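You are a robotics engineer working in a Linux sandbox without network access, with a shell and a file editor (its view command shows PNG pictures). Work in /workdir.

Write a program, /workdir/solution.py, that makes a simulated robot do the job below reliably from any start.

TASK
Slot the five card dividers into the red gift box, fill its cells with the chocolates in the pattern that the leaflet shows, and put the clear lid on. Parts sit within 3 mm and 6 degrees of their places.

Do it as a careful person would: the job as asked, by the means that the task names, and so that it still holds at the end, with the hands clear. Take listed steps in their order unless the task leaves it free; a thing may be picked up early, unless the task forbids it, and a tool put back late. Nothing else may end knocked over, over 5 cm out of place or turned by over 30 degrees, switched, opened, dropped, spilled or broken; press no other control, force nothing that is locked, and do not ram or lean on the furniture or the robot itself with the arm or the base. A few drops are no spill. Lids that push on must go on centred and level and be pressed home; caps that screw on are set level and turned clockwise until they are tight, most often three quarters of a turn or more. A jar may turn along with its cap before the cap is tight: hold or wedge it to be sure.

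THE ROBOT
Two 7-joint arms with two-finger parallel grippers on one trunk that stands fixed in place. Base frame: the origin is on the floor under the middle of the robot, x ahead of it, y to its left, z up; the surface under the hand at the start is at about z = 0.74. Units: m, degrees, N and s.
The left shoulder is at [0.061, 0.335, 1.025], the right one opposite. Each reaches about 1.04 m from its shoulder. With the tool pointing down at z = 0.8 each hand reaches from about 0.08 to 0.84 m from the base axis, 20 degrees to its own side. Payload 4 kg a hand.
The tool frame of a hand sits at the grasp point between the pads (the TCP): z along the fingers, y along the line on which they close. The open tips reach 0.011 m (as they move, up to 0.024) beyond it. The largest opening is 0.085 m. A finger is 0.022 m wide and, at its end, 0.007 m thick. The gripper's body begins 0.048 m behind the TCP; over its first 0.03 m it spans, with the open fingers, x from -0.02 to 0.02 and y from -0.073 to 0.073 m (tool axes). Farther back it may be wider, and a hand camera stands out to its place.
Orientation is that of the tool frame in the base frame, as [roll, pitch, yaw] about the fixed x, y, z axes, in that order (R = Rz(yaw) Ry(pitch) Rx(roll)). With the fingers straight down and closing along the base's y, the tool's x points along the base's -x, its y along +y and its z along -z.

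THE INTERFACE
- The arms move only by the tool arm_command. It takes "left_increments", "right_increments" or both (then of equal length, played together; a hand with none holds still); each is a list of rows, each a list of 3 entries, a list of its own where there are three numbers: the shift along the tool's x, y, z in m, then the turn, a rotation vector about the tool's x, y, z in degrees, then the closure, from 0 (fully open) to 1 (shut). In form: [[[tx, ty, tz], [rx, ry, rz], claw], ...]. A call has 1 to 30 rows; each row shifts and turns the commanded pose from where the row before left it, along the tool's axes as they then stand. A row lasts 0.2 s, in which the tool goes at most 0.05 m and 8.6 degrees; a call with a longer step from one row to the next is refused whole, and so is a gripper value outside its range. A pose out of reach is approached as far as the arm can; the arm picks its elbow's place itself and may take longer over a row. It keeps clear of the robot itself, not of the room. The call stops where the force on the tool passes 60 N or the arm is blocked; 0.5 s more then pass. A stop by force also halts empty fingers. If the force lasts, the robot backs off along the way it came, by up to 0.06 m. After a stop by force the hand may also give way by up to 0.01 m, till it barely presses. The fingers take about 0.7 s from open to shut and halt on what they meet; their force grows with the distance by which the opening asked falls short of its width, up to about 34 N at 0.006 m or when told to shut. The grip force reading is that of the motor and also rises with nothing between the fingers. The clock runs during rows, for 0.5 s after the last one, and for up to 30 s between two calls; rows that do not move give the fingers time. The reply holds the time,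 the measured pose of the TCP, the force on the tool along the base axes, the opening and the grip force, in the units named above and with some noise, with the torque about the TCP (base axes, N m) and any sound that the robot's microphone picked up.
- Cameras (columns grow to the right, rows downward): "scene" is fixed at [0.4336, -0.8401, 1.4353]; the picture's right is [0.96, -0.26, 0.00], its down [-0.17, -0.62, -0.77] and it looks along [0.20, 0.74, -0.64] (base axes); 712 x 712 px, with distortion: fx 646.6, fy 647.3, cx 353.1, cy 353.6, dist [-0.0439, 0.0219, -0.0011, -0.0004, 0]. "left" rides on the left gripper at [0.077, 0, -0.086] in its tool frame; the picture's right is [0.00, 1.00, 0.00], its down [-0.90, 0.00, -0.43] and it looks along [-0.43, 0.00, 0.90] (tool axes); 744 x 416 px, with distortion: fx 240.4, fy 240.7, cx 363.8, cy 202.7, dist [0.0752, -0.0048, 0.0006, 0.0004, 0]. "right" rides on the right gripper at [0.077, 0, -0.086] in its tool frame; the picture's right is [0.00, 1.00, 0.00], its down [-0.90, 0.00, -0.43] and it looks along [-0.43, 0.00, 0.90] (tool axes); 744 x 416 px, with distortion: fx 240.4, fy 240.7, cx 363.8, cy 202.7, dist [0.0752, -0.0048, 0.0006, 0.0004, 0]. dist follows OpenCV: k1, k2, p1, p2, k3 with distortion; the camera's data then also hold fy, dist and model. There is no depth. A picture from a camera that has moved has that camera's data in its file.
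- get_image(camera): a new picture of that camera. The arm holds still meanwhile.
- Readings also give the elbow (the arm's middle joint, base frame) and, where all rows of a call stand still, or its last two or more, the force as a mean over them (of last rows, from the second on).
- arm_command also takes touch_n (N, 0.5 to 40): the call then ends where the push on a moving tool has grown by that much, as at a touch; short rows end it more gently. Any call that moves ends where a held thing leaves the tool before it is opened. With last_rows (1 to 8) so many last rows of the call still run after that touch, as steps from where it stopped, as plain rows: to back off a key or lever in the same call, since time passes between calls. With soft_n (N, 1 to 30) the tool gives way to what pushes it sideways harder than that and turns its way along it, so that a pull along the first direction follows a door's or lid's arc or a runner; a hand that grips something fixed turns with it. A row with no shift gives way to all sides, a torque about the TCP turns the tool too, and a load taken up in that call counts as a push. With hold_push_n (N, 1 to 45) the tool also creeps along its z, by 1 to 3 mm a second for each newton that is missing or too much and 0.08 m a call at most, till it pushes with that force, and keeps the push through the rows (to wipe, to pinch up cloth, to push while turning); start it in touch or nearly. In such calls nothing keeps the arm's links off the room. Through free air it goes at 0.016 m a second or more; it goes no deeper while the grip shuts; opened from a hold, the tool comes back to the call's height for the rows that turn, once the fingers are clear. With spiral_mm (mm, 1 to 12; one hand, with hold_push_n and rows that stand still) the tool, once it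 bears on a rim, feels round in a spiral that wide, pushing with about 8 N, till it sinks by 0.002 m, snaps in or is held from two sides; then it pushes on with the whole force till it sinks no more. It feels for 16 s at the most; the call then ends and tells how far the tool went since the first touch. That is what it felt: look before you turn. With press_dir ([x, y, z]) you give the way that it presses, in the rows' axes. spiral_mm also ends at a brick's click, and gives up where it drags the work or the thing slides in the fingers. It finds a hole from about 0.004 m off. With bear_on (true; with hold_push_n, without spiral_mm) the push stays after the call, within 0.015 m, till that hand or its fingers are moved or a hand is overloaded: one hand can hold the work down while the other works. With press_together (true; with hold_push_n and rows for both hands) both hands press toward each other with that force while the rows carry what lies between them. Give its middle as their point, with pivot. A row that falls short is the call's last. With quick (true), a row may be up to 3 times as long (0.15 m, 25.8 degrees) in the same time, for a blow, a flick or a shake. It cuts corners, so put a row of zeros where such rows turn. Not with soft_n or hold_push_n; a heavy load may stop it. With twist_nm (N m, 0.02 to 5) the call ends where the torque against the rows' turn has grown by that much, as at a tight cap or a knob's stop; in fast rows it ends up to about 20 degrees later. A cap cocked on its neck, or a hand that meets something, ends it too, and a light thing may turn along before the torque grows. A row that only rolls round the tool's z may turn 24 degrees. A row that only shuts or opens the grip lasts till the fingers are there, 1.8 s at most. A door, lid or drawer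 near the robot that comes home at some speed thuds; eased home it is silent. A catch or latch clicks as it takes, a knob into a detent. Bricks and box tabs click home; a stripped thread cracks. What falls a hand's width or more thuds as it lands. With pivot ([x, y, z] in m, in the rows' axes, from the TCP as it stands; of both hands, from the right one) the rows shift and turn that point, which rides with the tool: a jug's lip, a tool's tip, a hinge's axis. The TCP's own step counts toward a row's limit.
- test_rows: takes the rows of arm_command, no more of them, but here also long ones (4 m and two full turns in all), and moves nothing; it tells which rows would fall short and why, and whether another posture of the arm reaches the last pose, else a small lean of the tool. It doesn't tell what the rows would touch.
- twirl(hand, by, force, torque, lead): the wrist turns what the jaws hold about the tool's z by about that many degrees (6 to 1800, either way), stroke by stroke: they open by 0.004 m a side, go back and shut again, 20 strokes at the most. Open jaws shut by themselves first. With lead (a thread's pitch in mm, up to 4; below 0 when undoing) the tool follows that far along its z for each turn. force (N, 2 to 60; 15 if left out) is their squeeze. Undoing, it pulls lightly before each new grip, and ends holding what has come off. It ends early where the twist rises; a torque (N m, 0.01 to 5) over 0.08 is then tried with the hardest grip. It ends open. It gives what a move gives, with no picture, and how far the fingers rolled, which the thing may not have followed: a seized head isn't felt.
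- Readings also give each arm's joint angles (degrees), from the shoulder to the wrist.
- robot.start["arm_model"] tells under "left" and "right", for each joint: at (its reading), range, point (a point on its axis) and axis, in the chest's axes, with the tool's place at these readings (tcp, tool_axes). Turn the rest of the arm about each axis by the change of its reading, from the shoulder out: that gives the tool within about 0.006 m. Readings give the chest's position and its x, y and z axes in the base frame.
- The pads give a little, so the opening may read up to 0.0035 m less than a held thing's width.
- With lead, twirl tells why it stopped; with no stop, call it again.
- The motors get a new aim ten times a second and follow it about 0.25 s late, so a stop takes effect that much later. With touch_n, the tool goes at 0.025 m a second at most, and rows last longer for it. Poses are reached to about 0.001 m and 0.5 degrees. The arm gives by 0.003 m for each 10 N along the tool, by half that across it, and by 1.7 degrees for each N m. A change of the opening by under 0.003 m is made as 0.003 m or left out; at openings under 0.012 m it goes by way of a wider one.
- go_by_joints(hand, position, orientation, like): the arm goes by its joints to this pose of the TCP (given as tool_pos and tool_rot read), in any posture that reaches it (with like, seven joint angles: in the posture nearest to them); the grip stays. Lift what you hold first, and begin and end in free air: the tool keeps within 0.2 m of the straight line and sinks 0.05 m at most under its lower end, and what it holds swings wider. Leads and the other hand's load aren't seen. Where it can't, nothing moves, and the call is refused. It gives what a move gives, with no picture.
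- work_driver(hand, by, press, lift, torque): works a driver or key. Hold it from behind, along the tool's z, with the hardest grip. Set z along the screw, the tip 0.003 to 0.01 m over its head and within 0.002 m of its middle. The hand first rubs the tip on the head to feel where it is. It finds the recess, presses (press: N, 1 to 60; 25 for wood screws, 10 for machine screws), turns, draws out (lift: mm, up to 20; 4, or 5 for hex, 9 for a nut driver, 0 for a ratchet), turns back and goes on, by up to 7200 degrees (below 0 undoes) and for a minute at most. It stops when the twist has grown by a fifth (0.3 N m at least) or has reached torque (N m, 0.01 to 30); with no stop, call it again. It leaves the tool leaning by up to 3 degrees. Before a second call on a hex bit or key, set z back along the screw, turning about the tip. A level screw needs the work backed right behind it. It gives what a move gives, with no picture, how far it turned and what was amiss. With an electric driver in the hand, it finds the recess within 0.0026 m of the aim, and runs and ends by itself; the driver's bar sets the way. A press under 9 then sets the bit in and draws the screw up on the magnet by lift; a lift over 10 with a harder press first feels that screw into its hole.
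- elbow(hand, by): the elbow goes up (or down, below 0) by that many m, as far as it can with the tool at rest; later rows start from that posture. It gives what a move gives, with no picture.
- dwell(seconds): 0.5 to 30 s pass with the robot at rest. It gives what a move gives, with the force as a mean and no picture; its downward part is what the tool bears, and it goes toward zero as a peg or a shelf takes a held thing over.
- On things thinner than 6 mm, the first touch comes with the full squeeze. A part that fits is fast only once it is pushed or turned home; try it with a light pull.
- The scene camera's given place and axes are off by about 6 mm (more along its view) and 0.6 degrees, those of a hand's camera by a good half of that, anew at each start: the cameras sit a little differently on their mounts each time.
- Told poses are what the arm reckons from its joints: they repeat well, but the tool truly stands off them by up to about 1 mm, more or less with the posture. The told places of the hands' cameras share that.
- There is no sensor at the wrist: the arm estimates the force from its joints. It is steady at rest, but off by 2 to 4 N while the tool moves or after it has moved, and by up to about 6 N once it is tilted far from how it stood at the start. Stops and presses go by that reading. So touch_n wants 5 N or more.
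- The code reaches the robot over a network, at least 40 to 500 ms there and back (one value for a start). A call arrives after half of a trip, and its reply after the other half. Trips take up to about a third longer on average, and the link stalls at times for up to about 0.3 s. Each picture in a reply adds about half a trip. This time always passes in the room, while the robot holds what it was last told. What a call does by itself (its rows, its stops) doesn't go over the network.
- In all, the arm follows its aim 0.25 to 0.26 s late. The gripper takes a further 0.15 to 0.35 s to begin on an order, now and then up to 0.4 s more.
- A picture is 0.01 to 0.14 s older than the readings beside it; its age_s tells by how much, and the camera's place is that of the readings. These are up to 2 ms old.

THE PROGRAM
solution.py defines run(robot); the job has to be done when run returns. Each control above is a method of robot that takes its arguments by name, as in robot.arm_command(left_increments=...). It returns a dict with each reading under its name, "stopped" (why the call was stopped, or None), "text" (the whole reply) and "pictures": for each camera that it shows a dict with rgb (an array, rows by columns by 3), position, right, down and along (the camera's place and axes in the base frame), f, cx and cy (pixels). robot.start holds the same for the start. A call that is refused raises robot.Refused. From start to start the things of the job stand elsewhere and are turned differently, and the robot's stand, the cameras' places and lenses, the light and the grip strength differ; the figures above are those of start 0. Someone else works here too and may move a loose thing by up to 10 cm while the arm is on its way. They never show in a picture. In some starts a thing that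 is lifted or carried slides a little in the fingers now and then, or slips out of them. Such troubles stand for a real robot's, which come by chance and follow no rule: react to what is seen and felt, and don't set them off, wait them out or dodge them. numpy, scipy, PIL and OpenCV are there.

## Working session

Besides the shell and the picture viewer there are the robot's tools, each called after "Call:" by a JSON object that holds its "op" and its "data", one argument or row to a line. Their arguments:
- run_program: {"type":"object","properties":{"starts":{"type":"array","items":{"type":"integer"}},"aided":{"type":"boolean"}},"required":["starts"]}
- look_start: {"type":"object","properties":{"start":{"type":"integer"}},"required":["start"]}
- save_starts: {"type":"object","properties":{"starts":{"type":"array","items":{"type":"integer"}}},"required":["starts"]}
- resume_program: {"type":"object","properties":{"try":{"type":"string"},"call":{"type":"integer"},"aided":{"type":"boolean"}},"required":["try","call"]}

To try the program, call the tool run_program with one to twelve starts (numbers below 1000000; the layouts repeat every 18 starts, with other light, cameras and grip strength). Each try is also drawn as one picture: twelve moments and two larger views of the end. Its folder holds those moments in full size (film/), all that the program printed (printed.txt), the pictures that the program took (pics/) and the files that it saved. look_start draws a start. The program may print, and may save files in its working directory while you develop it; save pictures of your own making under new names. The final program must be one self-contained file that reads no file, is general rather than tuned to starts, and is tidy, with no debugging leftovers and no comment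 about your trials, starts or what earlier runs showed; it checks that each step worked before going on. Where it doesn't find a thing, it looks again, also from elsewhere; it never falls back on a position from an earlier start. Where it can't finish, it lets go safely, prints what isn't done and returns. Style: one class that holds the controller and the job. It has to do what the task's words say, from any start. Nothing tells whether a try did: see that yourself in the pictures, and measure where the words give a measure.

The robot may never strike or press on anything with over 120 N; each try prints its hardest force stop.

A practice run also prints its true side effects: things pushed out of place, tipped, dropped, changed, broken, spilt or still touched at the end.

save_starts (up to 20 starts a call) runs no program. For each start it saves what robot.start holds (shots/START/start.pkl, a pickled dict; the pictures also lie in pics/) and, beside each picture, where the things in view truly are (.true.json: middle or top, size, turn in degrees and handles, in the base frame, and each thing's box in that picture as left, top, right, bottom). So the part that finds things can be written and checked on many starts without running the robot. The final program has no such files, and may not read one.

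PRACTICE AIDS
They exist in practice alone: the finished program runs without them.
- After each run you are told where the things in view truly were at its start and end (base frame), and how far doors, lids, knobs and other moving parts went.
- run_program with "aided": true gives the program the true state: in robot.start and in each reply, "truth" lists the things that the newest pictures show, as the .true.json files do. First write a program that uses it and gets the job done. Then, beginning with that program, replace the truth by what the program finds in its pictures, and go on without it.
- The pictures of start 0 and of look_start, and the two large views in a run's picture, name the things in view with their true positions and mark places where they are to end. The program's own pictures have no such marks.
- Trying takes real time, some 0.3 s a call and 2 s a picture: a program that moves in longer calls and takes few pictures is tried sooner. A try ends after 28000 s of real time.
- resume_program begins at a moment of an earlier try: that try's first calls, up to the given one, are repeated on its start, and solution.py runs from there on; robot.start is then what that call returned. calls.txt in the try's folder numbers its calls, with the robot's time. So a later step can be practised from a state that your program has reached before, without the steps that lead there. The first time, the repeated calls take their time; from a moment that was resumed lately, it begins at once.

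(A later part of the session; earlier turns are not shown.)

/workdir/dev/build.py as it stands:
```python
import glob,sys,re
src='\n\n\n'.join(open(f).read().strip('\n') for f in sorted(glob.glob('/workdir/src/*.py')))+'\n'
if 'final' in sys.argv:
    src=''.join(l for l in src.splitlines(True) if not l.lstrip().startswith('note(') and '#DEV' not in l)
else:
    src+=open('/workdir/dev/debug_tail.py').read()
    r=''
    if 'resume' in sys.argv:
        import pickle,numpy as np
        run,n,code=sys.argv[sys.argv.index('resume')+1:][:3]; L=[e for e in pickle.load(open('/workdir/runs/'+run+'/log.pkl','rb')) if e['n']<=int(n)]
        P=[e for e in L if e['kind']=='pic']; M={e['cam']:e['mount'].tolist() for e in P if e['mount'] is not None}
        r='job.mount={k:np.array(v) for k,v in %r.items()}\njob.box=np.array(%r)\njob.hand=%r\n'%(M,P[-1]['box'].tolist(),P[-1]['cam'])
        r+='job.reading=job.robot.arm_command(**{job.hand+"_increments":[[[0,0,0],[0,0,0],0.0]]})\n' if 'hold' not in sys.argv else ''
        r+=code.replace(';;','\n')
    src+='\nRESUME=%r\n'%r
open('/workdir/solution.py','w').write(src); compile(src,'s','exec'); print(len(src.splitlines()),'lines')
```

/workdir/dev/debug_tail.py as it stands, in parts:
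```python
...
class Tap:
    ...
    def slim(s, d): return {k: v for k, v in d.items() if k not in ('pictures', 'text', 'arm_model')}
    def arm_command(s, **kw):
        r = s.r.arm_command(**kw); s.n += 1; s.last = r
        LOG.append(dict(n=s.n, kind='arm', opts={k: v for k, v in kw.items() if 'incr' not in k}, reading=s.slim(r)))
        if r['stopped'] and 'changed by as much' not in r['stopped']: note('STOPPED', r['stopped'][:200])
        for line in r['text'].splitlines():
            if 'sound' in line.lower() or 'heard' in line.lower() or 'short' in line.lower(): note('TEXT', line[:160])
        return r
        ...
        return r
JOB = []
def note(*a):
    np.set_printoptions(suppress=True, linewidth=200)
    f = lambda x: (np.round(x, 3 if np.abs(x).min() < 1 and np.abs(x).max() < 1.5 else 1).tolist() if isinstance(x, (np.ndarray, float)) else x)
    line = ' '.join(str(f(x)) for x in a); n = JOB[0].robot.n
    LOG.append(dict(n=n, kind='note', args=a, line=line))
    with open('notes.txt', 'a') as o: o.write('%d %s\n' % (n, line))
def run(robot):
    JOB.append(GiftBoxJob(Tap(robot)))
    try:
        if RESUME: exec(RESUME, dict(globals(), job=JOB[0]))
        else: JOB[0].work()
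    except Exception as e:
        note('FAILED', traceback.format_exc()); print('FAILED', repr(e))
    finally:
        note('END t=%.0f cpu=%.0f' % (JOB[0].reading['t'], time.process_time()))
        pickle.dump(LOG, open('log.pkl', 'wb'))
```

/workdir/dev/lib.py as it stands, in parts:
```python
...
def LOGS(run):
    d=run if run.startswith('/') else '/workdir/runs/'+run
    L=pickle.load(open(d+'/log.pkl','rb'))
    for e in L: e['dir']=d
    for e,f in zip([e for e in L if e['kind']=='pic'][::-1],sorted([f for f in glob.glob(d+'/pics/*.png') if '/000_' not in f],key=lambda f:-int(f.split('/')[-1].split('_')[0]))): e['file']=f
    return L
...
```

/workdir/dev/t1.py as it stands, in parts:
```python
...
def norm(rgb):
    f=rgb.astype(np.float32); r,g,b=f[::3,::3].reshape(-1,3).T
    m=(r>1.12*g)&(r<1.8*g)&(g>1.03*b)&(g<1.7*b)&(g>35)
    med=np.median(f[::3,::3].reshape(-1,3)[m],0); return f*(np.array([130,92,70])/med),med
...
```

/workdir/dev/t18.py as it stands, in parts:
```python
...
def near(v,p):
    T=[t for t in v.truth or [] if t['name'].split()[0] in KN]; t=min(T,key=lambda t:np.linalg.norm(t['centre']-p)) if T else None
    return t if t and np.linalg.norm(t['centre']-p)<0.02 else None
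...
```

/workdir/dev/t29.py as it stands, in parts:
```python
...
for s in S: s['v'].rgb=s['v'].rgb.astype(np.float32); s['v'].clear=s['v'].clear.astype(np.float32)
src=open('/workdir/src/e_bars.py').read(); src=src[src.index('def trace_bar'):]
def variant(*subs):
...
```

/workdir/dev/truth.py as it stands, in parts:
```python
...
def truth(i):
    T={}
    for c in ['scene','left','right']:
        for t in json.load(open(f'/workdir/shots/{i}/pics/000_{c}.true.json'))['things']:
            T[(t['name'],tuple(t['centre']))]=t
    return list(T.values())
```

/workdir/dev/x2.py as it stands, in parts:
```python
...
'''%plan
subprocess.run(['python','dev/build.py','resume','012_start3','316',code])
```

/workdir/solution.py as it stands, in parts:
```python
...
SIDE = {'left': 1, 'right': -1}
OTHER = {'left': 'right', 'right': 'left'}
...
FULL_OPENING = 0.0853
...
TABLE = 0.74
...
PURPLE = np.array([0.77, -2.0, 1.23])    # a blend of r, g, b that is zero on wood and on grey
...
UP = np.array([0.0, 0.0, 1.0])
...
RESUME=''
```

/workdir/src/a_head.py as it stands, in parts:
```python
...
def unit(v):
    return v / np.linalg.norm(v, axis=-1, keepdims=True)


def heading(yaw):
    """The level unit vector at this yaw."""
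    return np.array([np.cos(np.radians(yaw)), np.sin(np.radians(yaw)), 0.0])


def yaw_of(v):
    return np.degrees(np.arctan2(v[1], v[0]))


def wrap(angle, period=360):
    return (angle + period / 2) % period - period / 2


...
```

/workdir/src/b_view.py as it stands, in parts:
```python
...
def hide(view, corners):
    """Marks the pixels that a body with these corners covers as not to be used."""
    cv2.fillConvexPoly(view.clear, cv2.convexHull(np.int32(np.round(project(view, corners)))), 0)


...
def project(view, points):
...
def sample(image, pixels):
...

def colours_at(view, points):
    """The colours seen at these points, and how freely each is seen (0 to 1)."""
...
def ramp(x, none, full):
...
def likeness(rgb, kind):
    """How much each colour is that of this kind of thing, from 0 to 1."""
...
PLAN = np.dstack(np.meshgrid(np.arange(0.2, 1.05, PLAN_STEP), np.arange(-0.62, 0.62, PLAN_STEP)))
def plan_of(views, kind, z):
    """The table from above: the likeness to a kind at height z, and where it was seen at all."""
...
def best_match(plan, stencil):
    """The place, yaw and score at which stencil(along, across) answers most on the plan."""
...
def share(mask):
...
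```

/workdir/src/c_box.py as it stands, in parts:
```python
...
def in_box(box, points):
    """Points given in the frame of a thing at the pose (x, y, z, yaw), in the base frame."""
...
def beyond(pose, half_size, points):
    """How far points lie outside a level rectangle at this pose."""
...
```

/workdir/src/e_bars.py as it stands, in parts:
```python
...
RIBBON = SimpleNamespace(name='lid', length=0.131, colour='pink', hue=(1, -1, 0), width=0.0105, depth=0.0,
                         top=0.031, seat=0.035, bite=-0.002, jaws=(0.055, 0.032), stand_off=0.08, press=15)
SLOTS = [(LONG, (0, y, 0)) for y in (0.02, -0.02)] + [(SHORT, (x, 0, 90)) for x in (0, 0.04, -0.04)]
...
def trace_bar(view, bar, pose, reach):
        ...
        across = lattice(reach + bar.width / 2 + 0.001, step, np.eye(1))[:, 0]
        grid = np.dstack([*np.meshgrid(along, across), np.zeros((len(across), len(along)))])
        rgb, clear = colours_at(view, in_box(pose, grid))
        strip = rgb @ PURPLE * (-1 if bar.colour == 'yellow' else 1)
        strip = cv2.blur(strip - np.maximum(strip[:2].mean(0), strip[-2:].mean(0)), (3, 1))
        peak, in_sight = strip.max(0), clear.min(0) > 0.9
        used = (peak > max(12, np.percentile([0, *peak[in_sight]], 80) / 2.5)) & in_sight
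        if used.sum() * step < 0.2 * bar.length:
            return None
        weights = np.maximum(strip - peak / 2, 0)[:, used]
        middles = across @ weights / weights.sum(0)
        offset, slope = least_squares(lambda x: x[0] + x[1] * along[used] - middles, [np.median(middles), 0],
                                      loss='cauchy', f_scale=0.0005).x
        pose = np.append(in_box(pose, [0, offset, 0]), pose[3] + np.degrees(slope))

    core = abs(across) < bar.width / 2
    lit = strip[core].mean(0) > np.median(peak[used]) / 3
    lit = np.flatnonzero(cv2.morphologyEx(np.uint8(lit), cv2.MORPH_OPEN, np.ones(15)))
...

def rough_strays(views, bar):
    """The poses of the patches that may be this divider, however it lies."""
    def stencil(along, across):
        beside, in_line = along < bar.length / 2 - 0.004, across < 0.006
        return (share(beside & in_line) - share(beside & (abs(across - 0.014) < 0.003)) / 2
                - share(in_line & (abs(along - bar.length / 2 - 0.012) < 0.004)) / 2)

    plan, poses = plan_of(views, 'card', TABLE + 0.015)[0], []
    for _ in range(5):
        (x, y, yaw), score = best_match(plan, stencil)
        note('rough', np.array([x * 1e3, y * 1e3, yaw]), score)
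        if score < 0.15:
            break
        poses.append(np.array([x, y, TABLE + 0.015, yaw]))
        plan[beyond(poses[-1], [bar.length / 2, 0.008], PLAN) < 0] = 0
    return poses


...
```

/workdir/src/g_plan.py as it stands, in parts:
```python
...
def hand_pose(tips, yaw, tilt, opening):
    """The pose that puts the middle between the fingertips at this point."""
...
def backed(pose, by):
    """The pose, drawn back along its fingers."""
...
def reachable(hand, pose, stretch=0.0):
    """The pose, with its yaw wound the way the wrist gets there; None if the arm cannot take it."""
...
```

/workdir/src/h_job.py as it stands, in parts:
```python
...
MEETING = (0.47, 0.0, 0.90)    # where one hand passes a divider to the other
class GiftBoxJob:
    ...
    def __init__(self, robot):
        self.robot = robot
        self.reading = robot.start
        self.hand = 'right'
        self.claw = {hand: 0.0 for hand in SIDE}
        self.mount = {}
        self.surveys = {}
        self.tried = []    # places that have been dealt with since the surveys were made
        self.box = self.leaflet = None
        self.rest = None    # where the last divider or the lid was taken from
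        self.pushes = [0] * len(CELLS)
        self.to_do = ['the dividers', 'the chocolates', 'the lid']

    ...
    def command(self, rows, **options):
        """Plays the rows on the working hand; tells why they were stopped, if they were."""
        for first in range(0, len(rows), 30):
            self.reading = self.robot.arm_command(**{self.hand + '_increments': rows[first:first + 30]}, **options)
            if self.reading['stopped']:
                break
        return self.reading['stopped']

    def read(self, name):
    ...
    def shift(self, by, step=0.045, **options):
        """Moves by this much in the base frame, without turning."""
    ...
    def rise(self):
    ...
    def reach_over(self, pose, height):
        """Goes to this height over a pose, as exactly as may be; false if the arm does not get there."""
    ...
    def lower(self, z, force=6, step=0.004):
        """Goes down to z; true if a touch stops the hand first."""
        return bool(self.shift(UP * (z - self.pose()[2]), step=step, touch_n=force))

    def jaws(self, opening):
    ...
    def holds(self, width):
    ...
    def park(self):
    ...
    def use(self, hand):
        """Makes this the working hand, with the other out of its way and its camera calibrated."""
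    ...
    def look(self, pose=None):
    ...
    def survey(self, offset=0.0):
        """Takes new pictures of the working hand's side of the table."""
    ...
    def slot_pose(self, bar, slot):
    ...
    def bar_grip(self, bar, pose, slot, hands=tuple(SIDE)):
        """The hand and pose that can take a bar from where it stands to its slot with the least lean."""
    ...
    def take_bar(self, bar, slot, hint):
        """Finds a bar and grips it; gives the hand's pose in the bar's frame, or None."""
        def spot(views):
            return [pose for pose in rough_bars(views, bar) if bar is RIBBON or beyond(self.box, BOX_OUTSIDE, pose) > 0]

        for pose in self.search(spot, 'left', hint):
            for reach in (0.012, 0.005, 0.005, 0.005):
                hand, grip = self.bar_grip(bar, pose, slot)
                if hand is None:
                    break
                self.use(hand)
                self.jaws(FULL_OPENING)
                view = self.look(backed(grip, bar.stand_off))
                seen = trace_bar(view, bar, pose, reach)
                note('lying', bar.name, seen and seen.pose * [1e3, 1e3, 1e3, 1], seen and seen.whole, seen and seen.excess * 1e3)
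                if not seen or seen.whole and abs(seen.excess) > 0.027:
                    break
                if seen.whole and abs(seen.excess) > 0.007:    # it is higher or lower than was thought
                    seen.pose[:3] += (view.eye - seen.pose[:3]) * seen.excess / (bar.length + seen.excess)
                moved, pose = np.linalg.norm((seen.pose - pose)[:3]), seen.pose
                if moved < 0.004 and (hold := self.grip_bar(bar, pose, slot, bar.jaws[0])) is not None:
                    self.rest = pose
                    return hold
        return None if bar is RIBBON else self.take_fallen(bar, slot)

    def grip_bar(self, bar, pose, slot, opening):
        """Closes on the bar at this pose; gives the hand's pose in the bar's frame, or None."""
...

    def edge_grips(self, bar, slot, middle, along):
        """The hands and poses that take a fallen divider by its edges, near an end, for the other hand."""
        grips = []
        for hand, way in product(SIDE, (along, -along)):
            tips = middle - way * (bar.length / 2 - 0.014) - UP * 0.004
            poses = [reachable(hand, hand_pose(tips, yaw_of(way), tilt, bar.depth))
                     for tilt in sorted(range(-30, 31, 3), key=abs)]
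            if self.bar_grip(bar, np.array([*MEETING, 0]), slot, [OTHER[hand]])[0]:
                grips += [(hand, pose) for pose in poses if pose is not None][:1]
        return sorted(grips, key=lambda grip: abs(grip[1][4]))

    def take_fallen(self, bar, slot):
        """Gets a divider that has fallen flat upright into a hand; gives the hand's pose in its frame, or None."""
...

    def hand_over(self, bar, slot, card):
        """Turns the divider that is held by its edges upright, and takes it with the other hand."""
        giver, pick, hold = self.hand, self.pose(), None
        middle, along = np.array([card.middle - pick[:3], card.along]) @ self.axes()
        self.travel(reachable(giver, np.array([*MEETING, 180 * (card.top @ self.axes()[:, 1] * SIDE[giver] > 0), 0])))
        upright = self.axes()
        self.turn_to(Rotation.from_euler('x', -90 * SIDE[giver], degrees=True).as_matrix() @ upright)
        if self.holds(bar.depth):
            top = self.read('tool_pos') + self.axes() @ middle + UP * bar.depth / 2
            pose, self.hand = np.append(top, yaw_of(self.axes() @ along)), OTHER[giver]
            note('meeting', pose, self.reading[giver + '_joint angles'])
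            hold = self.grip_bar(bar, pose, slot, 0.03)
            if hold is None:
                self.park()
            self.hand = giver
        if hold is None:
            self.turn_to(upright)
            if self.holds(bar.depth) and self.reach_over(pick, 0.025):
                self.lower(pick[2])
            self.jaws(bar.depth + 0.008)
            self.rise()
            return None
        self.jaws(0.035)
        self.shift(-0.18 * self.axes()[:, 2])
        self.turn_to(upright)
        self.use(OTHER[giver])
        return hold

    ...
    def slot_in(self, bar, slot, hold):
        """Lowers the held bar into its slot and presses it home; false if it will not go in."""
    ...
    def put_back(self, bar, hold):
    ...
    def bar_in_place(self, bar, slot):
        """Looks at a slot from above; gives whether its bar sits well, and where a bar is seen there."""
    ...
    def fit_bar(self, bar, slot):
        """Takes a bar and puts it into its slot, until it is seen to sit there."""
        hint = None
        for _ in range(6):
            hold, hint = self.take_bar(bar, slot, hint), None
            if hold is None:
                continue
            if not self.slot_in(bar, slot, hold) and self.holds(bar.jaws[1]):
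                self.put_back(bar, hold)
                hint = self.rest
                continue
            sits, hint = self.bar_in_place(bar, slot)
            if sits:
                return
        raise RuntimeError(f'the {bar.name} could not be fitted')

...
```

View /workdir/v/a.jpg

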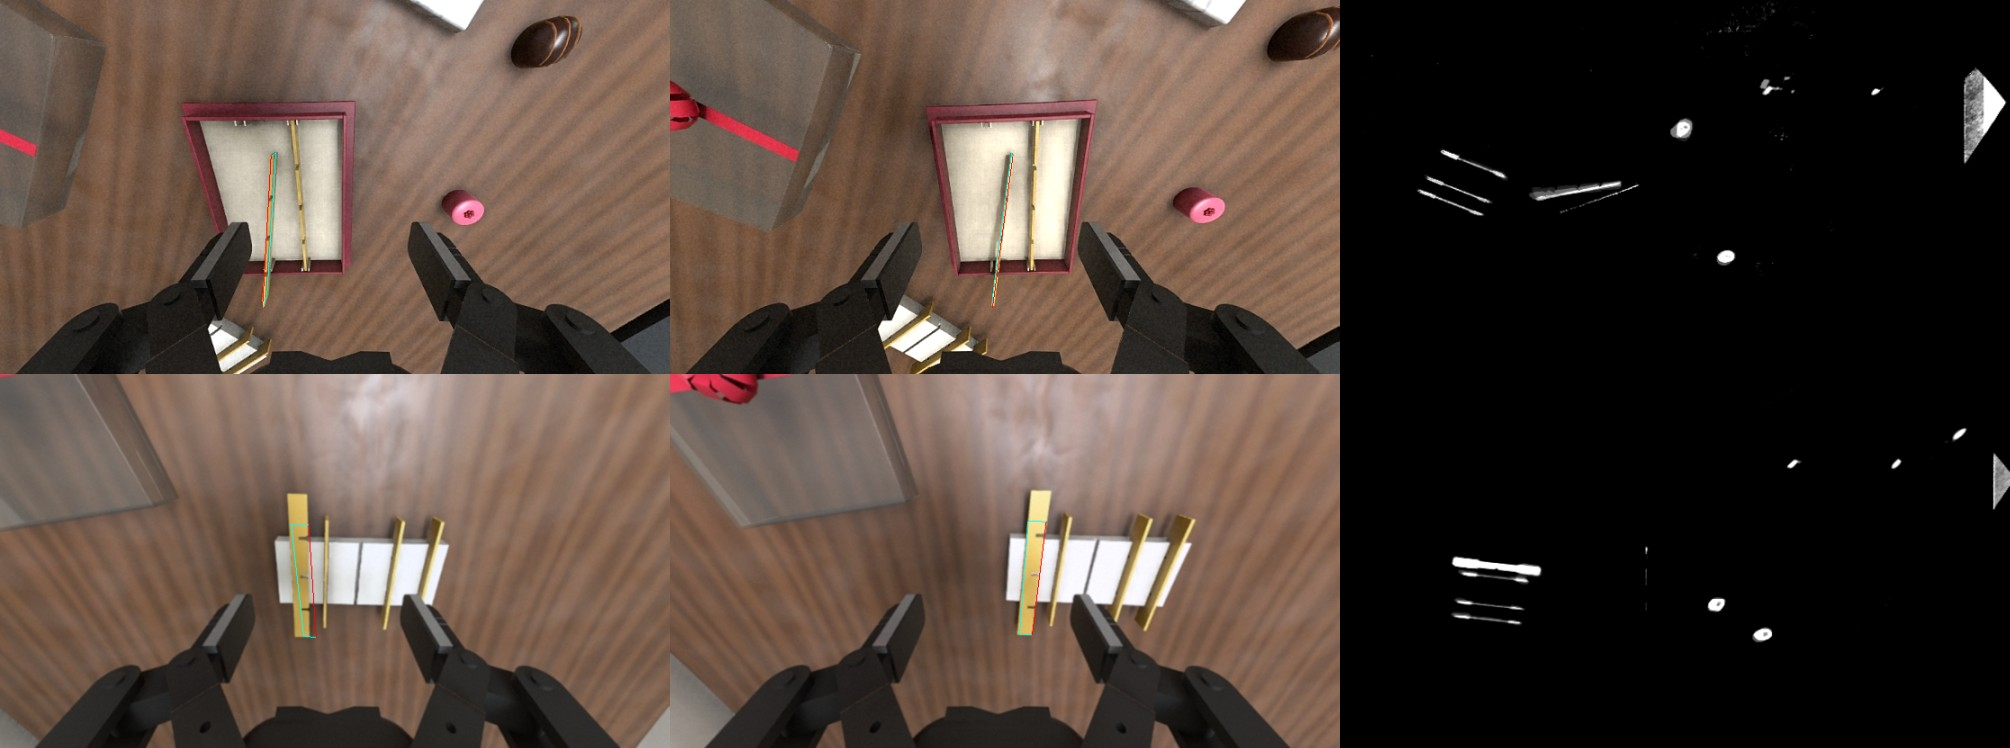

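```bash
cd /workdir && python - <<'E'
def sub(f,a,b):
    s=open(f).read(); assert s.count(a)==1,(f,a,s.count(a)); open(f,'w').write(s.replace(a,b))
s=open('src/e_bars.py').read()
s=s[:s.index('def rough_strays')]+'''def rough_strays(views, bar, near):
    """Yields the poses of the patches near a place that may be this divider, however it lies."""
    def stencil(along, across):
        beside, in_line = along < bar.length / 2 - 0.004, across < 0.006
        return (share(beside & in_line) - share(beside & (abs(across - 0.014) < 0.003)) / 2
                - share(in_line & (abs(along - bar.length / 2 - 0.012) < 0.004)) / 2)

    plan = plan_of(views, 'card', TABLE + 0.015)[0]
    plan *= ramp(np.linalg.norm(PLAN - near[:2], axis=-1), 0.5, 0.07)
    for _ in range(3):
        (x, y, yaw), score = best_match(plan, stencil)
        note('rough', np.array([x * 1e3, y * 1e3, yaw]), score)
        if score < 0.1:
            return
        pose = np.array([x, y, TABLE + 0.015, yaw])
        yield pose
        plan[beyond(pose, [bar.length / 2, 0.008], PLAN) < 0] = 0


def fit_stray(views, bar, pose):
    """A divider near this pose, from several pictures: its middle, its line and the way to its top edge."""
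    images = [(2 * likeness(view.rgb, 'card') - 1) * view.clear for view in views]
    stations, strands = np.linspace(-0.495, 0.495, 32) * bar.length, np.linspace(-0.85, 0.85, 7)

    def placed(x):
        return in_box(pose, x[:3].T), Rotation.from_euler('xyz', x[3:].T + [0, 0, pose[3]], degrees=True).as_matrix()

    def cover(x):
        """For each trial pose: the card less the background inside its outlines, and their whole area."""
        middles, axes = placed(x)
        lines, score, area = middles[:, None] + stations[:, None] * axes[:, None, :, 0], 0, 0
        for view, image in zip(views, images):
            aside = np.cross(axes[..., 0], middles - view.eye)
            half = abs(np.einsum('ni,nij->nj', unit(aside), axes)) @ [[0], [bar.width / 2], [bar.depth / 2]]
            points = lines[:, :, None] + strands[:, None] * (half * unit(aside))[:, None, None]
            areas = half * np.linalg.norm(aside, axis=1)[:, None] / np.linalg.norm(lines - view.eye, axis=2) ** 3
            score, area = score + np.sum(areas * sample(image, project(view, points)).mean(2), 1), area + areas.sum(1)
        return score, area

    bounds = [(-0.03, 0.03), (-0.02, 0.02), (-0.016, 0.03), (-110, 110), (-20, 20), (-12, 12)]
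    best = differential_evolution(lambda x: -cover(x)[0], bounds, strategy='rand1bin', maxiter=200, popsize=20,
                                  tol=1e-3, mutation=0.6, recombination=0.9, seed=0, polish=False,
                                  vectorized=True, updating='deferred').x
    middle, axes = placed(best)
    along, edge = axes[:, 0], axes[:, 2]
    stretches = middle + np.add.outer(bar.notches, np.arange(-14, 15) * 0.0004)[..., None] * along
    dips = [np.median([np.ptp(colours_at(view, stretches + 0.005 * side)[0] @ PURPLE, axis=1) for view in views])
            for side in (edge, -edge)]
    top = edge if (dips[0] > dips[1]) == bar.notches_up else -edge
    note('stray', bar.name, middle * 1e3, along, top, np.divide(*cover(best[:, None]))[0], np.array(dips))
    return SimpleNamespace(middle=middle, along=along, top=top) if np.divide(*cover(best[:, None])) > 0.4 else None
'''
open('src/e_bars.py','w').write(s)
f='src/h_job.py'
s=open(f).read()
a,b=s.index('    def edge_grips'),s.index('    def hand_over')
s=s[:a]+'''    def without_seated(self, views):
        """The pictures, with the dividers that are in their slots left out."""
        for view, (bar, slot) in product(views, self.seated):
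            corners = product((-bar.length / 2, bar.length / 2), (-0.003, 0.003), (-bar.depth, 0.001))
            hide(view, in_box(self.slot_pose(bar, slot), list(corners)))
        return views

    def take_stray(self, bar, slot, offset):
        """Picks up a divider that has fallen; gives the hand's pose in its frame, or None."""
        self.jaws(FULL_OPENING)
        for pose in rough_strays(self.without_seated(self.survey(offset)), bar, self.lost_at):
            hand, over = self.bar_grip(bar, pose, slot)
            if hand is None:
                continue
            self.use(hand)
            self.jaws(FULL_OPENING)
            views = [self.look(backed(over, 0.085) + [*(side * heading(over[3] + 90)), 0, 0])
                     for side in (0.06, 0, -0.06)]
            card = fit_stray(self.without_seated(views), bar, pose)
            if card:
                self.lost_at = card.middle
                return (self.take_by_faces if card.top[2] > 0.6 else self.take_by_edges)(bar, slot, card)
        return None

    def take_by_faces(self, bar, slot, card):
        """Grips a divider that stands askew; the fingers right it, but its slope stays."""
        top = card.middle + card.top * [0.25, 0.25, 0.5] * bar.depth
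        lean = np.linalg.norm(card.top[:2])
        hold = self.grip_bar(bar, np.append(top, yaw_of(card.along)), slot, bar.jaws[0] + lean * bar.depth)
        if hold is not None:
            slope = np.degrees(np.arcsin(card.along[2]))
            hold[:3] = Rotation.from_euler('y', slope, degrees=True).apply(hold[:3])
            hold[2] -= bar.depth * (1 - card.top[2])
            hold[4] -= slope * heading(hold[3])[0]
        return hold

    def take_by_edges(self, bar, slot, card):
        """Grips a divider that lies flat by its edges, near an end, and passes it to the other hand."""
        grips = []
        for hand, way in product(SIDE, (card.along, -card.along)):
            tips = card.middle - way * (bar.length / 2 - 0.014) - UP * (0.004 + abs(card.top[2]) * bar.depth / 2)
            poses = [reachable(hand, hand_pose(tips, yaw_of(way), tilt, bar.depth))
                     for tilt in sorted(range(-30, 31, 3), key=abs)]
            if self.bar_grip(bar, np.array([*MEETING, 0]), slot, [OTHER[hand]])[0]:
                grips += [(hand, pose) for pose in poses if pose is not None][:1]
        for hand, grip in sorted(grips, key=lambda grip: abs(grip[1][4]) + 8 * (grip[0] != self.hand)):
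            self.use(hand)
            self.jaws(bar.depth + 0.008)
            if self.reach_over(grip, 0.03):
                self.lower(grip[2], step=0.002)
            note('edge height', (self.pose()[2] - grip[2]) * 1e3, grip)
            if self.pose()[2] < grip[2] + 0.007:
                self.jaws(bar.depth - 0.004)
                note('edges', self.read('opening') * 1e3, self.read('grasp_force'))
                if self.holds(bar.depth):
                    return self.hand_over(bar, slot, card)
                self.jaws(bar.depth + 0.008)
            self.rise()
        return None

'''+s[b:]
open(f,'w').write(s)
sub(f,"""        return None if bar is RIBBON else self.take_fallen(bar, slot)
""","""        return None
""")
sub(f,"""        hint = None
        for _ in range(6):
            hold, hint = self.take_bar(bar, slot, hint), None
            if hold is None:
                continue
            if not self.slot_in(bar, slot, hold) and self.holds(bar.jaws[1]):
                self.put_back(bar, hold)
                hint = self.rest
                continue
            sits, hint = self.bar_in_place(bar, slot)
            if sits:
                return
""","""        hint = self.lost_at = None
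        for attempt in range(8):
            if self.lost_at is None or bar is RIBBON or attempt == 4:
                hold = self.take_bar(bar, slot, hint)
            else:
                hold = self.take_stray(bar, slot, 0.02 * (attempt % 3 - 1))
            hint = None
            if hold is None:
                self.lost_at = self.box if self.lost_at is None else self.lost_at
                continue
            self.lost_at = self.slot_pose(bar, slot)
            if not self.slot_in(bar, slot, hold) and self.holds(bar.jaws[1]):
                self.put_back(bar, hold)
                hint = self.lost_at = self.rest
                continue
            sits, hint = self.bar_in_place(bar, slot)
            if sits:
                self.seated.append((bar, slot))
                return
""")
sub(f,"""            if self.reading['stopped']:
                break
""","""            if 'held thing' in (self.reading['stopped'] or ''):
                self.lost_at = self.read('tool_pos')
            if self.reading['stopped']:
                break
""")
sub(f,"""        self.pushes = [0]""","""        self.lost_at = None    # where a thing last left the fingers
        self.seated = []
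        self.pushes = [0]""")
sub(f,"""        \"\"\"Goes down to z; true if a touch stops the hand first.\"\"\"
        return bool(self.shift(UP * (z - self.pose()[2]), step=step, touch_n=force))
""","""        \"\"\"Goes down to z; true if a touch stops the hand first. An early touch has to be felt twice.\"\"\"
        for _ in range(2):
            stop = self.shift(UP * (z - self.pose()[2]), step=step, touch_n=force)
            if self.pose()[2] < z + 0.005:
                break
        return bool(stop)
""")
# practice-only drop injector
t='dev/debug_tail.py'
sub(t,"""    def arm_command(s, **kw):
        r = s.r.arm_command(**kw); s.n += 1; s.last = r
""","""    def inject(s, kw):
        import sys
        j = JOB[0]; key = j.hand + '_increments'; rows = kw[key]
        names = []; f = sys._getframe(1)
        while f: names.append(f.f_code.co_name); f = f.f_back
        if not INJECT or 'touch_n' in kw or not any(n in names for n in INJECT['within']) or not j.holds(float(j.read('opening'))): return None
        if not INJECT['width'][0] < j.read('opening') < INJECT['width'][1]: return None
        if not hasattr(s, 'rng'): s.rng = np.random.default_rng(int(abs(s.start['left_tool_pos'][0]) * 1e6)); s.fuse = {}
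        k = INJECT['key'](j)
        if k not in s.fuse: s.fuse[k] = s.rng.uniform(*INJECT['fuse']) if s.rng.random() < INJECT['p'] else 1e9
        for i, row in enumerate(rows):
            s.fuse[k] -= np.linalg.norm(row[0])
            if s.fuse[k] < 0:
                s.fuse[k] = 1e9; claw = row[2]; wide = max(0.0, min(claw - 0.2, 0.8))
                rows = rows[:max(i - 1, 0)] + [[a, b, wide] for a, b, _ in rows[max(i - 1, 0):i + 2]] + [[[0, 0, 0], [0, 0, 0], wide]] * 3 + [[[0, 0, 0], [0, 0, 0], claw]] * 4
                if len(rows) > 30: s.r.arm_command(**{key: rows[:-20]}); s.n += 1; rows = rows[-20:]
                r = dict(s.r.arm_command(**{key: rows})); r['stopped'] = 'INJECTED: the held thing left the tool'
                return r
    def arm_command(s, **kw):
        r = s.inject(kw) or s.r.arm_command(**kw); s.n += 1; s.last = r
""")
sub(t,"JOB = []\n","JOB = []\nINJECT = None\n")
sub(t,"        if RESUME: exec(RESUME, dict(globals(), job=JOB[0]))","        if RESUME: globals()['job'] = JOB[0]; exec(RESUME, globals())")
sub('dev/build.py',"    src+='\\nRESUME","    if 'code' in sys.argv: r=open(sys.argv[sys.argv.index('code')+1]).read()\n    src+='\\nRESUME")
E
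cat > dev/x_cards.py <<'E'
INJECT = dict(within=['slot_in'], width=(0.001, 0.004), key=lambda j: len(j.seated), fuse=(0.035, 0.36), p=1.0)
job.use('left')
for bar, slot in SLOTS:
    job.fit_bar(bar, slot)
job.park()
E
cat > dev/rep2.py <<'E'
"""Drop tests of dividers: each fit next to the truth."""
from lib import *
for run in sorted(sum([glob.glob('/workdir/runs/'+r+'*') for r in sys.argv[1:]],[])):
    print('==',run.split('/')[-1]); T=[]; out=[]
    for e in LOGS(run):
        if e['kind']=='pic' and e['truth']: T=([t for t in e['truth'] if 'divider' in t['name']]+T)[:12]
        if e['kind']!='note': continue
        a=e['args']; k=a[0]
        if k=='STOPPED': out.append('\n%d %s'%(e['n'],'DROP' if 'INJ' in a[1] else a[1][:70]))
        if k=='stray':
            t=min([t for t in T if t['name'][:4]==a[1][:4]] or T,key=lambda t:np.linalg.norm(np.array(t['centre'])*1e3-a[2]))
            out.append('[%d %s z%d tilt%d fit%d err%s dyaw%d f%.2f dips%s]'%(e['n'],a[1][0],t['centre'][2]*1e3-740,t['tilt'],np.degrees(np.arccos(a[4][2])),np.round(a[2]-np.array(t['centre'])*1e3).astype(int).tolist(),wrap(yaw_of(a[3])-t['yaw'],180),a[5],np.round(a[6]).astype(int).tolist()))
        if k=='edge height': out.append('eh%.0f'%a[1])
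        if k=='edges': out.append('E%.0f'%a[1])
        if k=='touch': out.append('touch%.0f'%a[1])
        if k=='bite': out.append('B%.0f'%a[2])
        if k=='meeting': out.append('meet')
        if k=='seat' and abs(a[2])>1.5: out.append('seat%.0f'%a[2])
        if k=='held' and (a[2] is None or np.abs(a[2]).max()>2.5): out.append('held%s'%(a[2] if a[2] is None else np.round(a[2]).astype(int).tolist()))
        if k=='after' and a[2] is not None: out.append('OK' if np.abs(a[2]).max()<3 and a[4]<7 else 'bad')
        if k=='FAILED': out.append('\nFAILED '+a[1].splitlines()[-1])
    print(' '.join(out).replace(', ',','),'| tilts',[t['tilt'] for t in T[:5]])
E
python dev/build.py code dev/x_cards.py
```

```text
1630 lines
```

Call:
{"op": "run_program", "data": {
  "starts": [72,73,74,75,76,77],
  "aided": true
}}

```text
start 72: the program ran to its end; ended at 598 s after 340 calls; force stops 0; side effects: none; picture: runs/027_start72/film.png
truly, at the start (base frame, m): red gift box middle [0.578, 0.036, 0.751], turned 180.0 degrees; long card divider middle [0.621, 0.327, 0.756], turned -98.0 degrees; long card divider middle [0.558, 0.336, 0.756], turned -98.0 degrees; short card divider middle [0.494, 0.344, 0.756], turned -98.0 degrees; short card divider middle [0.526, 0.34, 0.756], turned -98.0 degrees; short card divider middle [0.589, 0.331, 0.756], turned -98.0 degrees; dark chocolate middle [0.464, -0.36, 0.752], turned 159.0 degrees; dark chocolate middle [0.599, -0.319, 0.764], turned 15.0 degrees; dark chocolate middle [0.741, -0.057, 0.752], turned 70.0 degrees; dark chocolate middle [0.636, -0.22, 0.764], turned 30.0 degrees; raspberry chocolate middle [0.659, -0.368, 0.751], turned -161.0 degrees; raspberry chocolate middle [0.739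, -0.319, 0.751], turned -47.0 degrees; raspberry chocolate middle [0.602, -0.398, 0.751], turned 58.0 degrees; raspberry chocolate middle [0.521, -0.313, 0.763], turned -77.0 degrees; white truffle middle [0.759, -0.172, 0.752], turned -136.0 degrees; white truffle middle [0.537, -0.409, 0.752], turned -176.0 degrees
truly, at the end (base frame, m): red gift box middle [0.58, 0.036, 0.751], turned -180.0 degrees; long card divider middle [0.58, 0.056, 0.752], turned -180.0 degrees; long card divider middle [0.581, 0.016, 0.752], turned -180.0 degrees; short card divider middle [0.54, 0.036, 0.752], turned -90.0 degrees; short card divider middle [0.58, 0.036, 0.752], turned -89.0 degrees; short card divider middle [0.62, 0.036, 0.752], turned -90.0 degrees; dark chocolate middle [0.464, -0.36, 0.752], turned 159.0 degrees; dark chocolate middle [0.599, -0.319, 0.764], turned 15.0 degrees; dark chocolate middle [0.741, -0.057, 0.752], turned 70.0 degrees; dark chocolate middle [0.636, -0.22, 0.764], turned 30.0 degrees; raspberry chocolate middle [0.659, -0.368, 0.751], turned -161.0 degrees; raspberry chocolate middle [0.739, -0.319, 0.751], turned -47.0 degrees; raspberry chocolate middle [0.602, -0.398, 0.751], turned 58.0 degrees; raspberry chocolate middle [0.521, -0.313, 0.763], turned -77.0 degrees; white truffle middle [0.759, -0.172, 0.752], turned -136.0 degrees; white truffle middle [0.537, -0.409, 0.752], turned -176.0 degrees

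start 73: the program ran to its end; ended at 420 s after 316 calls; force stops 0; side effects: none; picture: runs/027_start73/film.png
truly, at the start (base frame, m): red gift box middle [0.614, 0.083, 0.751], turned 51.0 degrees; long card divider middle [0.801, 0.337, 0.756], turned -108.0 degrees; long card divider middle [0.74, 0.357, 0.756], turned -108.0 degrees; short card divider middle [0.679, 0.377, 0.756], turned -108.0 degrees; short card divider middle [0.71, 0.367, 0.756], turned -108.0 degrees; short card divider middle [0.77, 0.347, 0.756], turned -108.0 degrees; dark chocolate middle [0.61, -0.15, 0.764], turned -55.0 degrees; dark chocolate middle [0.728, -0.352, 0.752], turned 116.0 degrees; dark chocolate middle [0.54, -0.242, 0.752], turned 12.0 degrees; dark chocolate middle [0.764, 0.0, 0.752], turned -151.0 degrees; raspberry chocolate middle [0.533, -0.178, 0.751], turned 125.0 degrees; raspberry chocolate middle [0.786, -0.174, 0.751], turned 44.0 degrees; raspberry chocolate middle [0.677, -0.142, 0.763], turned -47.0 degrees; raspberry chocolate middle [0.784, -0.09, 0.751], turned -169.0 degrees; white truffle middle [0.677, -0.353, 0.753], turned -117.0 degrees; white truffle middle [0.599, -0.231, 0.764], turned -78.0 degrees
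truly, at the end (base frame, m): red gift box middle [0.614, 0.081, 0.751], turned 50.0 degrees; long card divider middle [0.63, 0.069, 0.752], turned -130.0 degrees; long card divider middle [0.599, 0.095, 0.752], turned -130.0 degrees; short card divider middle [0.614, 0.082, 0.752], turned -40.0 degrees; short card divider middle [0.64, 0.113, 0.752], turned -40.0 degrees; short card divider middle [0.588, 0.051, 0.752], turned -39.0 degrees; dark chocolate middle [0.61, -0.15, 0.764], turned -55.0 degrees; dark chocolate middle [0.728, -0.352, 0.752], turned 116.0 degrees; dark chocolate middle [0.54, -0.242, 0.752], turned 12.0 degrees; dark chocolate middle [0.764, 0.0, 0.752], turned -151.0 degrees; raspberry chocolate middle [0.533, -0.178, 0.751], turned 125.0 degrees; raspberry chocolate middle [0.786, -0.174, 0.751], turned 44.0 degrees; raspberry chocolate middle [0.677, -0.142, 0.763], turned -47.0 degrees; raspberry chocolate middle [0.784, -0.09, 0.751], turned -169.0 degrees; white truffle middle [0.677, -0.353, 0.753], turned -117.0 degrees; white truffle middle [0.599, -0.231, 0.764], turned -78.0 degrees

start 74: the program ran to its end; ended at 110 s after 63 calls; force stops 0; side effects: divider long is still touched; picture: runs/027_start74/film.png
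truly, at the start (base frame, m): red gift box middle [0.643, 0.061, 0.751], turned 1.0 degrees; long card divider middle [0.681, 0.295, 0.756], turned -69.0 degrees; long card divider middle [0.621, 0.272, 0.756], turned -69.0 degrees; short card divider middle [0.562, 0.249, 0.756], turned -69.0 degrees; short card divider middle [0.592, 0.261, 0.756], turned -69.0 degrees; short card divider middle [0.651, 0.284, 0.756], turned -69.0 degrees; dark chocolate middle [0.491, 0.06, 0.752], turned 150.0 degrees; dark chocolate middle [0.502, -0.178, 0.752], turned 83.0 degrees; dark chocolate middle [0.678, -0.257, 0.764], turned -107.0 degrees; dark chocolate middle [0.506, 0.013, 0.752], turned -95.0 degrees; raspberry chocolate middle [0.548, -0.328, 0.751], turned -180.0 degrees; raspberry chocolate middle [0.645, -0.311, 0.763], turned -64.0 degrees; raspberry chocolate middle [0.658, -0.066, 0.753], turned -2.0 degrees; raspberry chocolate middle [0.789, -0.272, 0.751], turned -175.0 degrees; white truffle middle [0.724, -0.079, 0.752], turned 44.0 degrees; white truffle middle [0.781, -0.05, 0.752], turned 42.0 degrees
truly, at the end (base frame, m): red gift box middle [0.643, 0.061, 0.751], turned 1.0 degrees; long card divider middle [0.681, 0.295, 0.756], turned -69.0 degrees; long card divider middle [0.534, -0.019, 0.9], turned -178.0 degrees; short card divider middle [0.561, 0.249, 0.756], turned -69.0 degrees; short card divider middle [0.591, 0.26, 0.756], turned -69.0 degrees; short card divider middle [0.651, 0.284, 0.756], turned -69.0 degrees; dark chocolate middle [0.491, 0.06, 0.752], turned 150.0 degrees; dark chocolate middle [0.502, -0.178, 0.752], turned 83.0 degrees; dark chocolate middle [0.678, -0.257, 0.764], turned -107.0 degrees; dark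 chocolate middle [0.506, 0.013, 0.752], turned -95.0 degrees; raspberry chocolate middle [0.548, -0.328, 0.751], turned -180.0 degrees; raspberry chocolate middle [0.645, -0.311, 0.763], turned -64.0 degrees; raspberry chocolate middle [0.658, -0.066, 0.753], turned -2.0 degrees; raspberry chocolate middle [0.789, -0.272, 0.751], turned -175.0 degrees; white truffle middle [0.724, -0.079, 0.752], turned 44.0 degrees; white truffle middle [0.781, -0.05, 0.752], turned 42.0 degrees
FAILED Refused('row 1 steps farther than a row can; nothing moved')

start 75: the program ran to its end; ended at 825 s after 450 calls; force stops 0; side effects: none; picture: runs/027_start75/film.png
truly, at the start (base frame, m): red gift box middle [0.625, 0.086, 0.751], turned -91.0 degrees; long card divider middle [0.607, 0.351, 0.756], turned -93.0 degrees; long card divider middle [0.544, 0.354, 0.756], turned -93.0 degrees; short card divider middle [0.48, 0.358, 0.756], turned -93.0 degrees; short card divider middle [0.512, 0.356, 0.756], turned -93.0 degrees; short card divider middle [0.576, 0.352, 0.756], turned -93.0 degrees; dark chocolate middle [0.531, -0.323, 0.752], turned 61.0 degrees; dark chocolate middle [0.549, -0.11, 0.752], turned 143.0 degrees; dark chocolate middle [0.614, 0.209, 0.752], turned 6.0 degrees; dark chocolate middle [0.787, -0.159, 0.752], turned 14.0 degrees; raspberry chocolate middle [0.506, 0.062, 0.751], turned 128.0 degrees; raspberry chocolate middle [0.578, -0.052, 0.763], turned 55.0 degrees; raspberry chocolate middle [0.746, -0.258, 0.763], turned 82.0 degrees; raspberry chocolate middle [0.534, -0.234, 0.751], turned 92.0 degrees; white truffle middle [0.807, -0.041, 0.752], turned -107.0 degrees; white truffle middle [0.713, -0.092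, 0.764], turned -85.0 degrees
truly, at the end (base frame, m): red gift box middle [0.626, 0.086, 0.751], turned -90.0 degrees; long card divider middle [0.538, 0.053, 0.756], turned -57.0 degrees; long card divider middle [0.605, 0.086, 0.752], turned -90.0 degrees; short card divider middle [0.479, 0.358, 0.756], turned -93.0 degrees; short card divider middle [0.575, 0.352, 0.756], turned -93.0 degrees; dark chocolate middle [0.531, -0.323, 0.752], turned 61.0 degrees; dark chocolate middle [0.549, -0.11, 0.752], turned 143.0 degrees; dark chocolate middle [0.614, 0.209, 0.752], turned 6.0 degrees; dark chocolate middle [0.787, -0.159, 0.752], turned 14.0 degrees; raspberry chocolate middle [0.506, 0.062, 0.751], turned 128.0 degrees; raspberry chocolate middle [0.578, -0.052, 0.763], turned 55.0 degrees; raspberry chocolate middle [0.746, -0.258, 0.763], turned 82.0 degrees; raspberry chocolate middle [0.534, -0.234, 0.751], turned 92.0 degrees; white truffle middle [0.807, -0.041, 0.752], turned -107.0 degrees; white truffle middle [0.713, -0.092, 0.764], turned -85.0 degrees; gold praline middle [0.717, -0.362, 0.752], turned -163.0 degrees
FAILED RuntimeError('the long divider could not be fitted')

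start 76: the program ran to its end; ended at 648 s after 488 calls; force stops 0; side effects: none; picture: runs/027_start76/film.png
truly, at the start (base frame, m): red gift box middle [0.584, 0.142, 0.751], turned -89.0 degrees; long card divider middle [0.656, 0.358, 0.756], turned -74.0 degrees; long card divider middle [0.594, 0.341, 0.756], turned -74.0 degrees; short card divider middle [0.533, 0.323, 0.756], turned -74.0 degrees; short card divider middle [0.564, 0.332, 0.756], turned -74.0 degrees; short card divider middle [0.625, 0.349, 0.756], turned -74.0 degrees; dark chocolate middle [0.443, -0.071, 0.752], turned 41.0 degrees; dark chocolate middle [0.583, -0.093, 0.764], turned -108.0 degrees; dark chocolate middle [0.459, 0.223, 0.752], turned -5.0 degrees; dark chocolate middle [0.449, 0.053, 0.752], turned -159.0 degrees; raspberry chocolate middle [0.456, -0.003, 0.751], turned 87.0 degrees; raspberry chocolate middle [0.637, -0.21, 0.763], turned -71.0 degrees; raspberry chocolate middle [0.508, -0.3, 0.751], turned -129.0 degrees; raspberry chocolate middle [0.539, -0.23, 0.763], turned -81.0 degrees; white truffle middle [0.737, -0.095, 0.752], turned -43.0 degrees; white truffle middle [0.508, -0.158, 0.764], turned 65.0 degrees
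truly, at the end (base frame, m): red gift box middle [0.585, 0.143, 0.751], turned -90.0 degrees; long card divider middle [0.565, 0.142, 0.752], turned -90.0 degrees; long card divider middle [0.605, 0.143, 0.752], turned -90.0 degrees; short card divider middle [0.585, 0.183, 0.752], turned 1.0 degrees; short card divider middle [0.585, 0.143, 0.752], turned 0.0 degrees; short card divider middle [0.62, 0.303, 0.76], turned -59.0 degrees; dark chocolate middle [0.443, -0.071, 0.752], turned 41.0 degrees; dark chocolate middle [0.583, -0.093, 0.764], turned -108.0 degrees; dark chocolate middle [0.449, 0.053, 0.752], turned -159.0 degrees; raspberry chocolate middle [0.456, -0.003, 0.751], turned 87.0 degrees; raspberry chocolate middle [0.637, -0.21, 0.763], turned -71.0 degrees; raspberry chocolate middle [0.508, -0.3, 0.751], turned -129.0 degrees; raspberry chocolate middle [0.539, -0.23, 0.763], turned -81.0 degrees; white truffle middle [0.737, -0.095, 0.752], turned -43.0 degrees; white truffle middle [0.508, -0.158, 0.764], turned 65.0 degrees; gold praline middle [0.759, -0.247, 0.752], turned -119.0 degrees
FAILED RuntimeError('the short divider could not be fitted')

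start 77: the program ran to its end; ended at 407 s after 265 calls; force stops 0; side effects: divider short is still touched; picture: runs/027_start77/film.png
truly, at the start (base frame, m): red gift box middle [0.508, 0.084, 0.751], turned 135.0 degrees; long card divider middle [0.786, 0.298, 0.756], turned -57.0 degrees; long card divider middle [0.732, 0.264, 0.756], turned -57.0 degrees; short card divider middle [0.678, 0.229, 0.756], turned -57.0 degrees; short card divider middle [0.705, 0.247, 0.756], turned -57.0 degrees; short card divider middle [0.759, 0.281, 0.756], turned -57.0 degrees; dark chocolate middle [0.659, -0.17, 0.764], turned 141.0 degrees; dark chocolate middle [0.486, -0.199, 0.752], turned 105.0 degrees; dark chocolate middle [0.575, -0.177, 0.764], turned -92.0 degrees; dark chocolate middle [0.709, -0.447, 0.752], turned 5.0 degrees; raspberry chocolate middle [0.543, -0.308, 0.751], turned 64.0 degrees; raspberry chocolate middle [0.795, -0.436, 0.751], turned 159.0 degrees; raspberry chocolate middle [0.816, -0.163, 0.751], turned 112.0 degrees; raspberry chocolate middle [0.722, -0.349, 0.763], turned 108.0 degrees; white truffle middle [0.804, -0.292, 0.752], turned -124.0 degrees; white truffle middle [0.794, -0.384, 0.752], turned -146.0 degrees
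truly, at the end (base frame, m): red gift box middle [0.507, 0.084, 0.751], turned 136.0 degrees; long card divider middle [0.521, 0.099, 0.752], turned -45.0 degrees; long card divider middle [0.493, 0.069, 0.752], turned -44.0 degrees; short card divider middle [0.515, -0.022, 0.9], turned 180.0 degrees; short card divider middle [0.7, 0.244, 0.756], turned -57.0 degrees; short card divider middle [0.754, 0.279, 0.756], turned -57.0 degrees; dark chocolate middle [0.659, -0.17, 0.764], turned 141.0 degrees; dark chocolate middle [0.486, -0.199, 0.752], turned 105.0 degrees; dark chocolate middle [0.575, -0.177, 0.764], turned -92.0 degrees; dark chocolate middle [0.709, -0.447, 0.752], turned 5.0 degrees; raspberry chocolate middle [0.543, -0.308, 0.751], turned 64.0 degrees; raspberry chocolate middle [0.795, -0.436, 0.751], turned 159.0 degrees; raspberry chocolate middle [0.816, -0.163, 0.751], turned 112.0 degrees; raspberry chocolate middle [0.722, -0.349, 0.763], turned 108.0 degrees; white truffle middle [0.804, -0.292, 0.752], turned -124.0 degrees; white truffle middle [0.794, -0.384, 0.752], turned -146.0 degrees
FAILED Refused('row 1 steps farther than a row can; nothing moved')
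```

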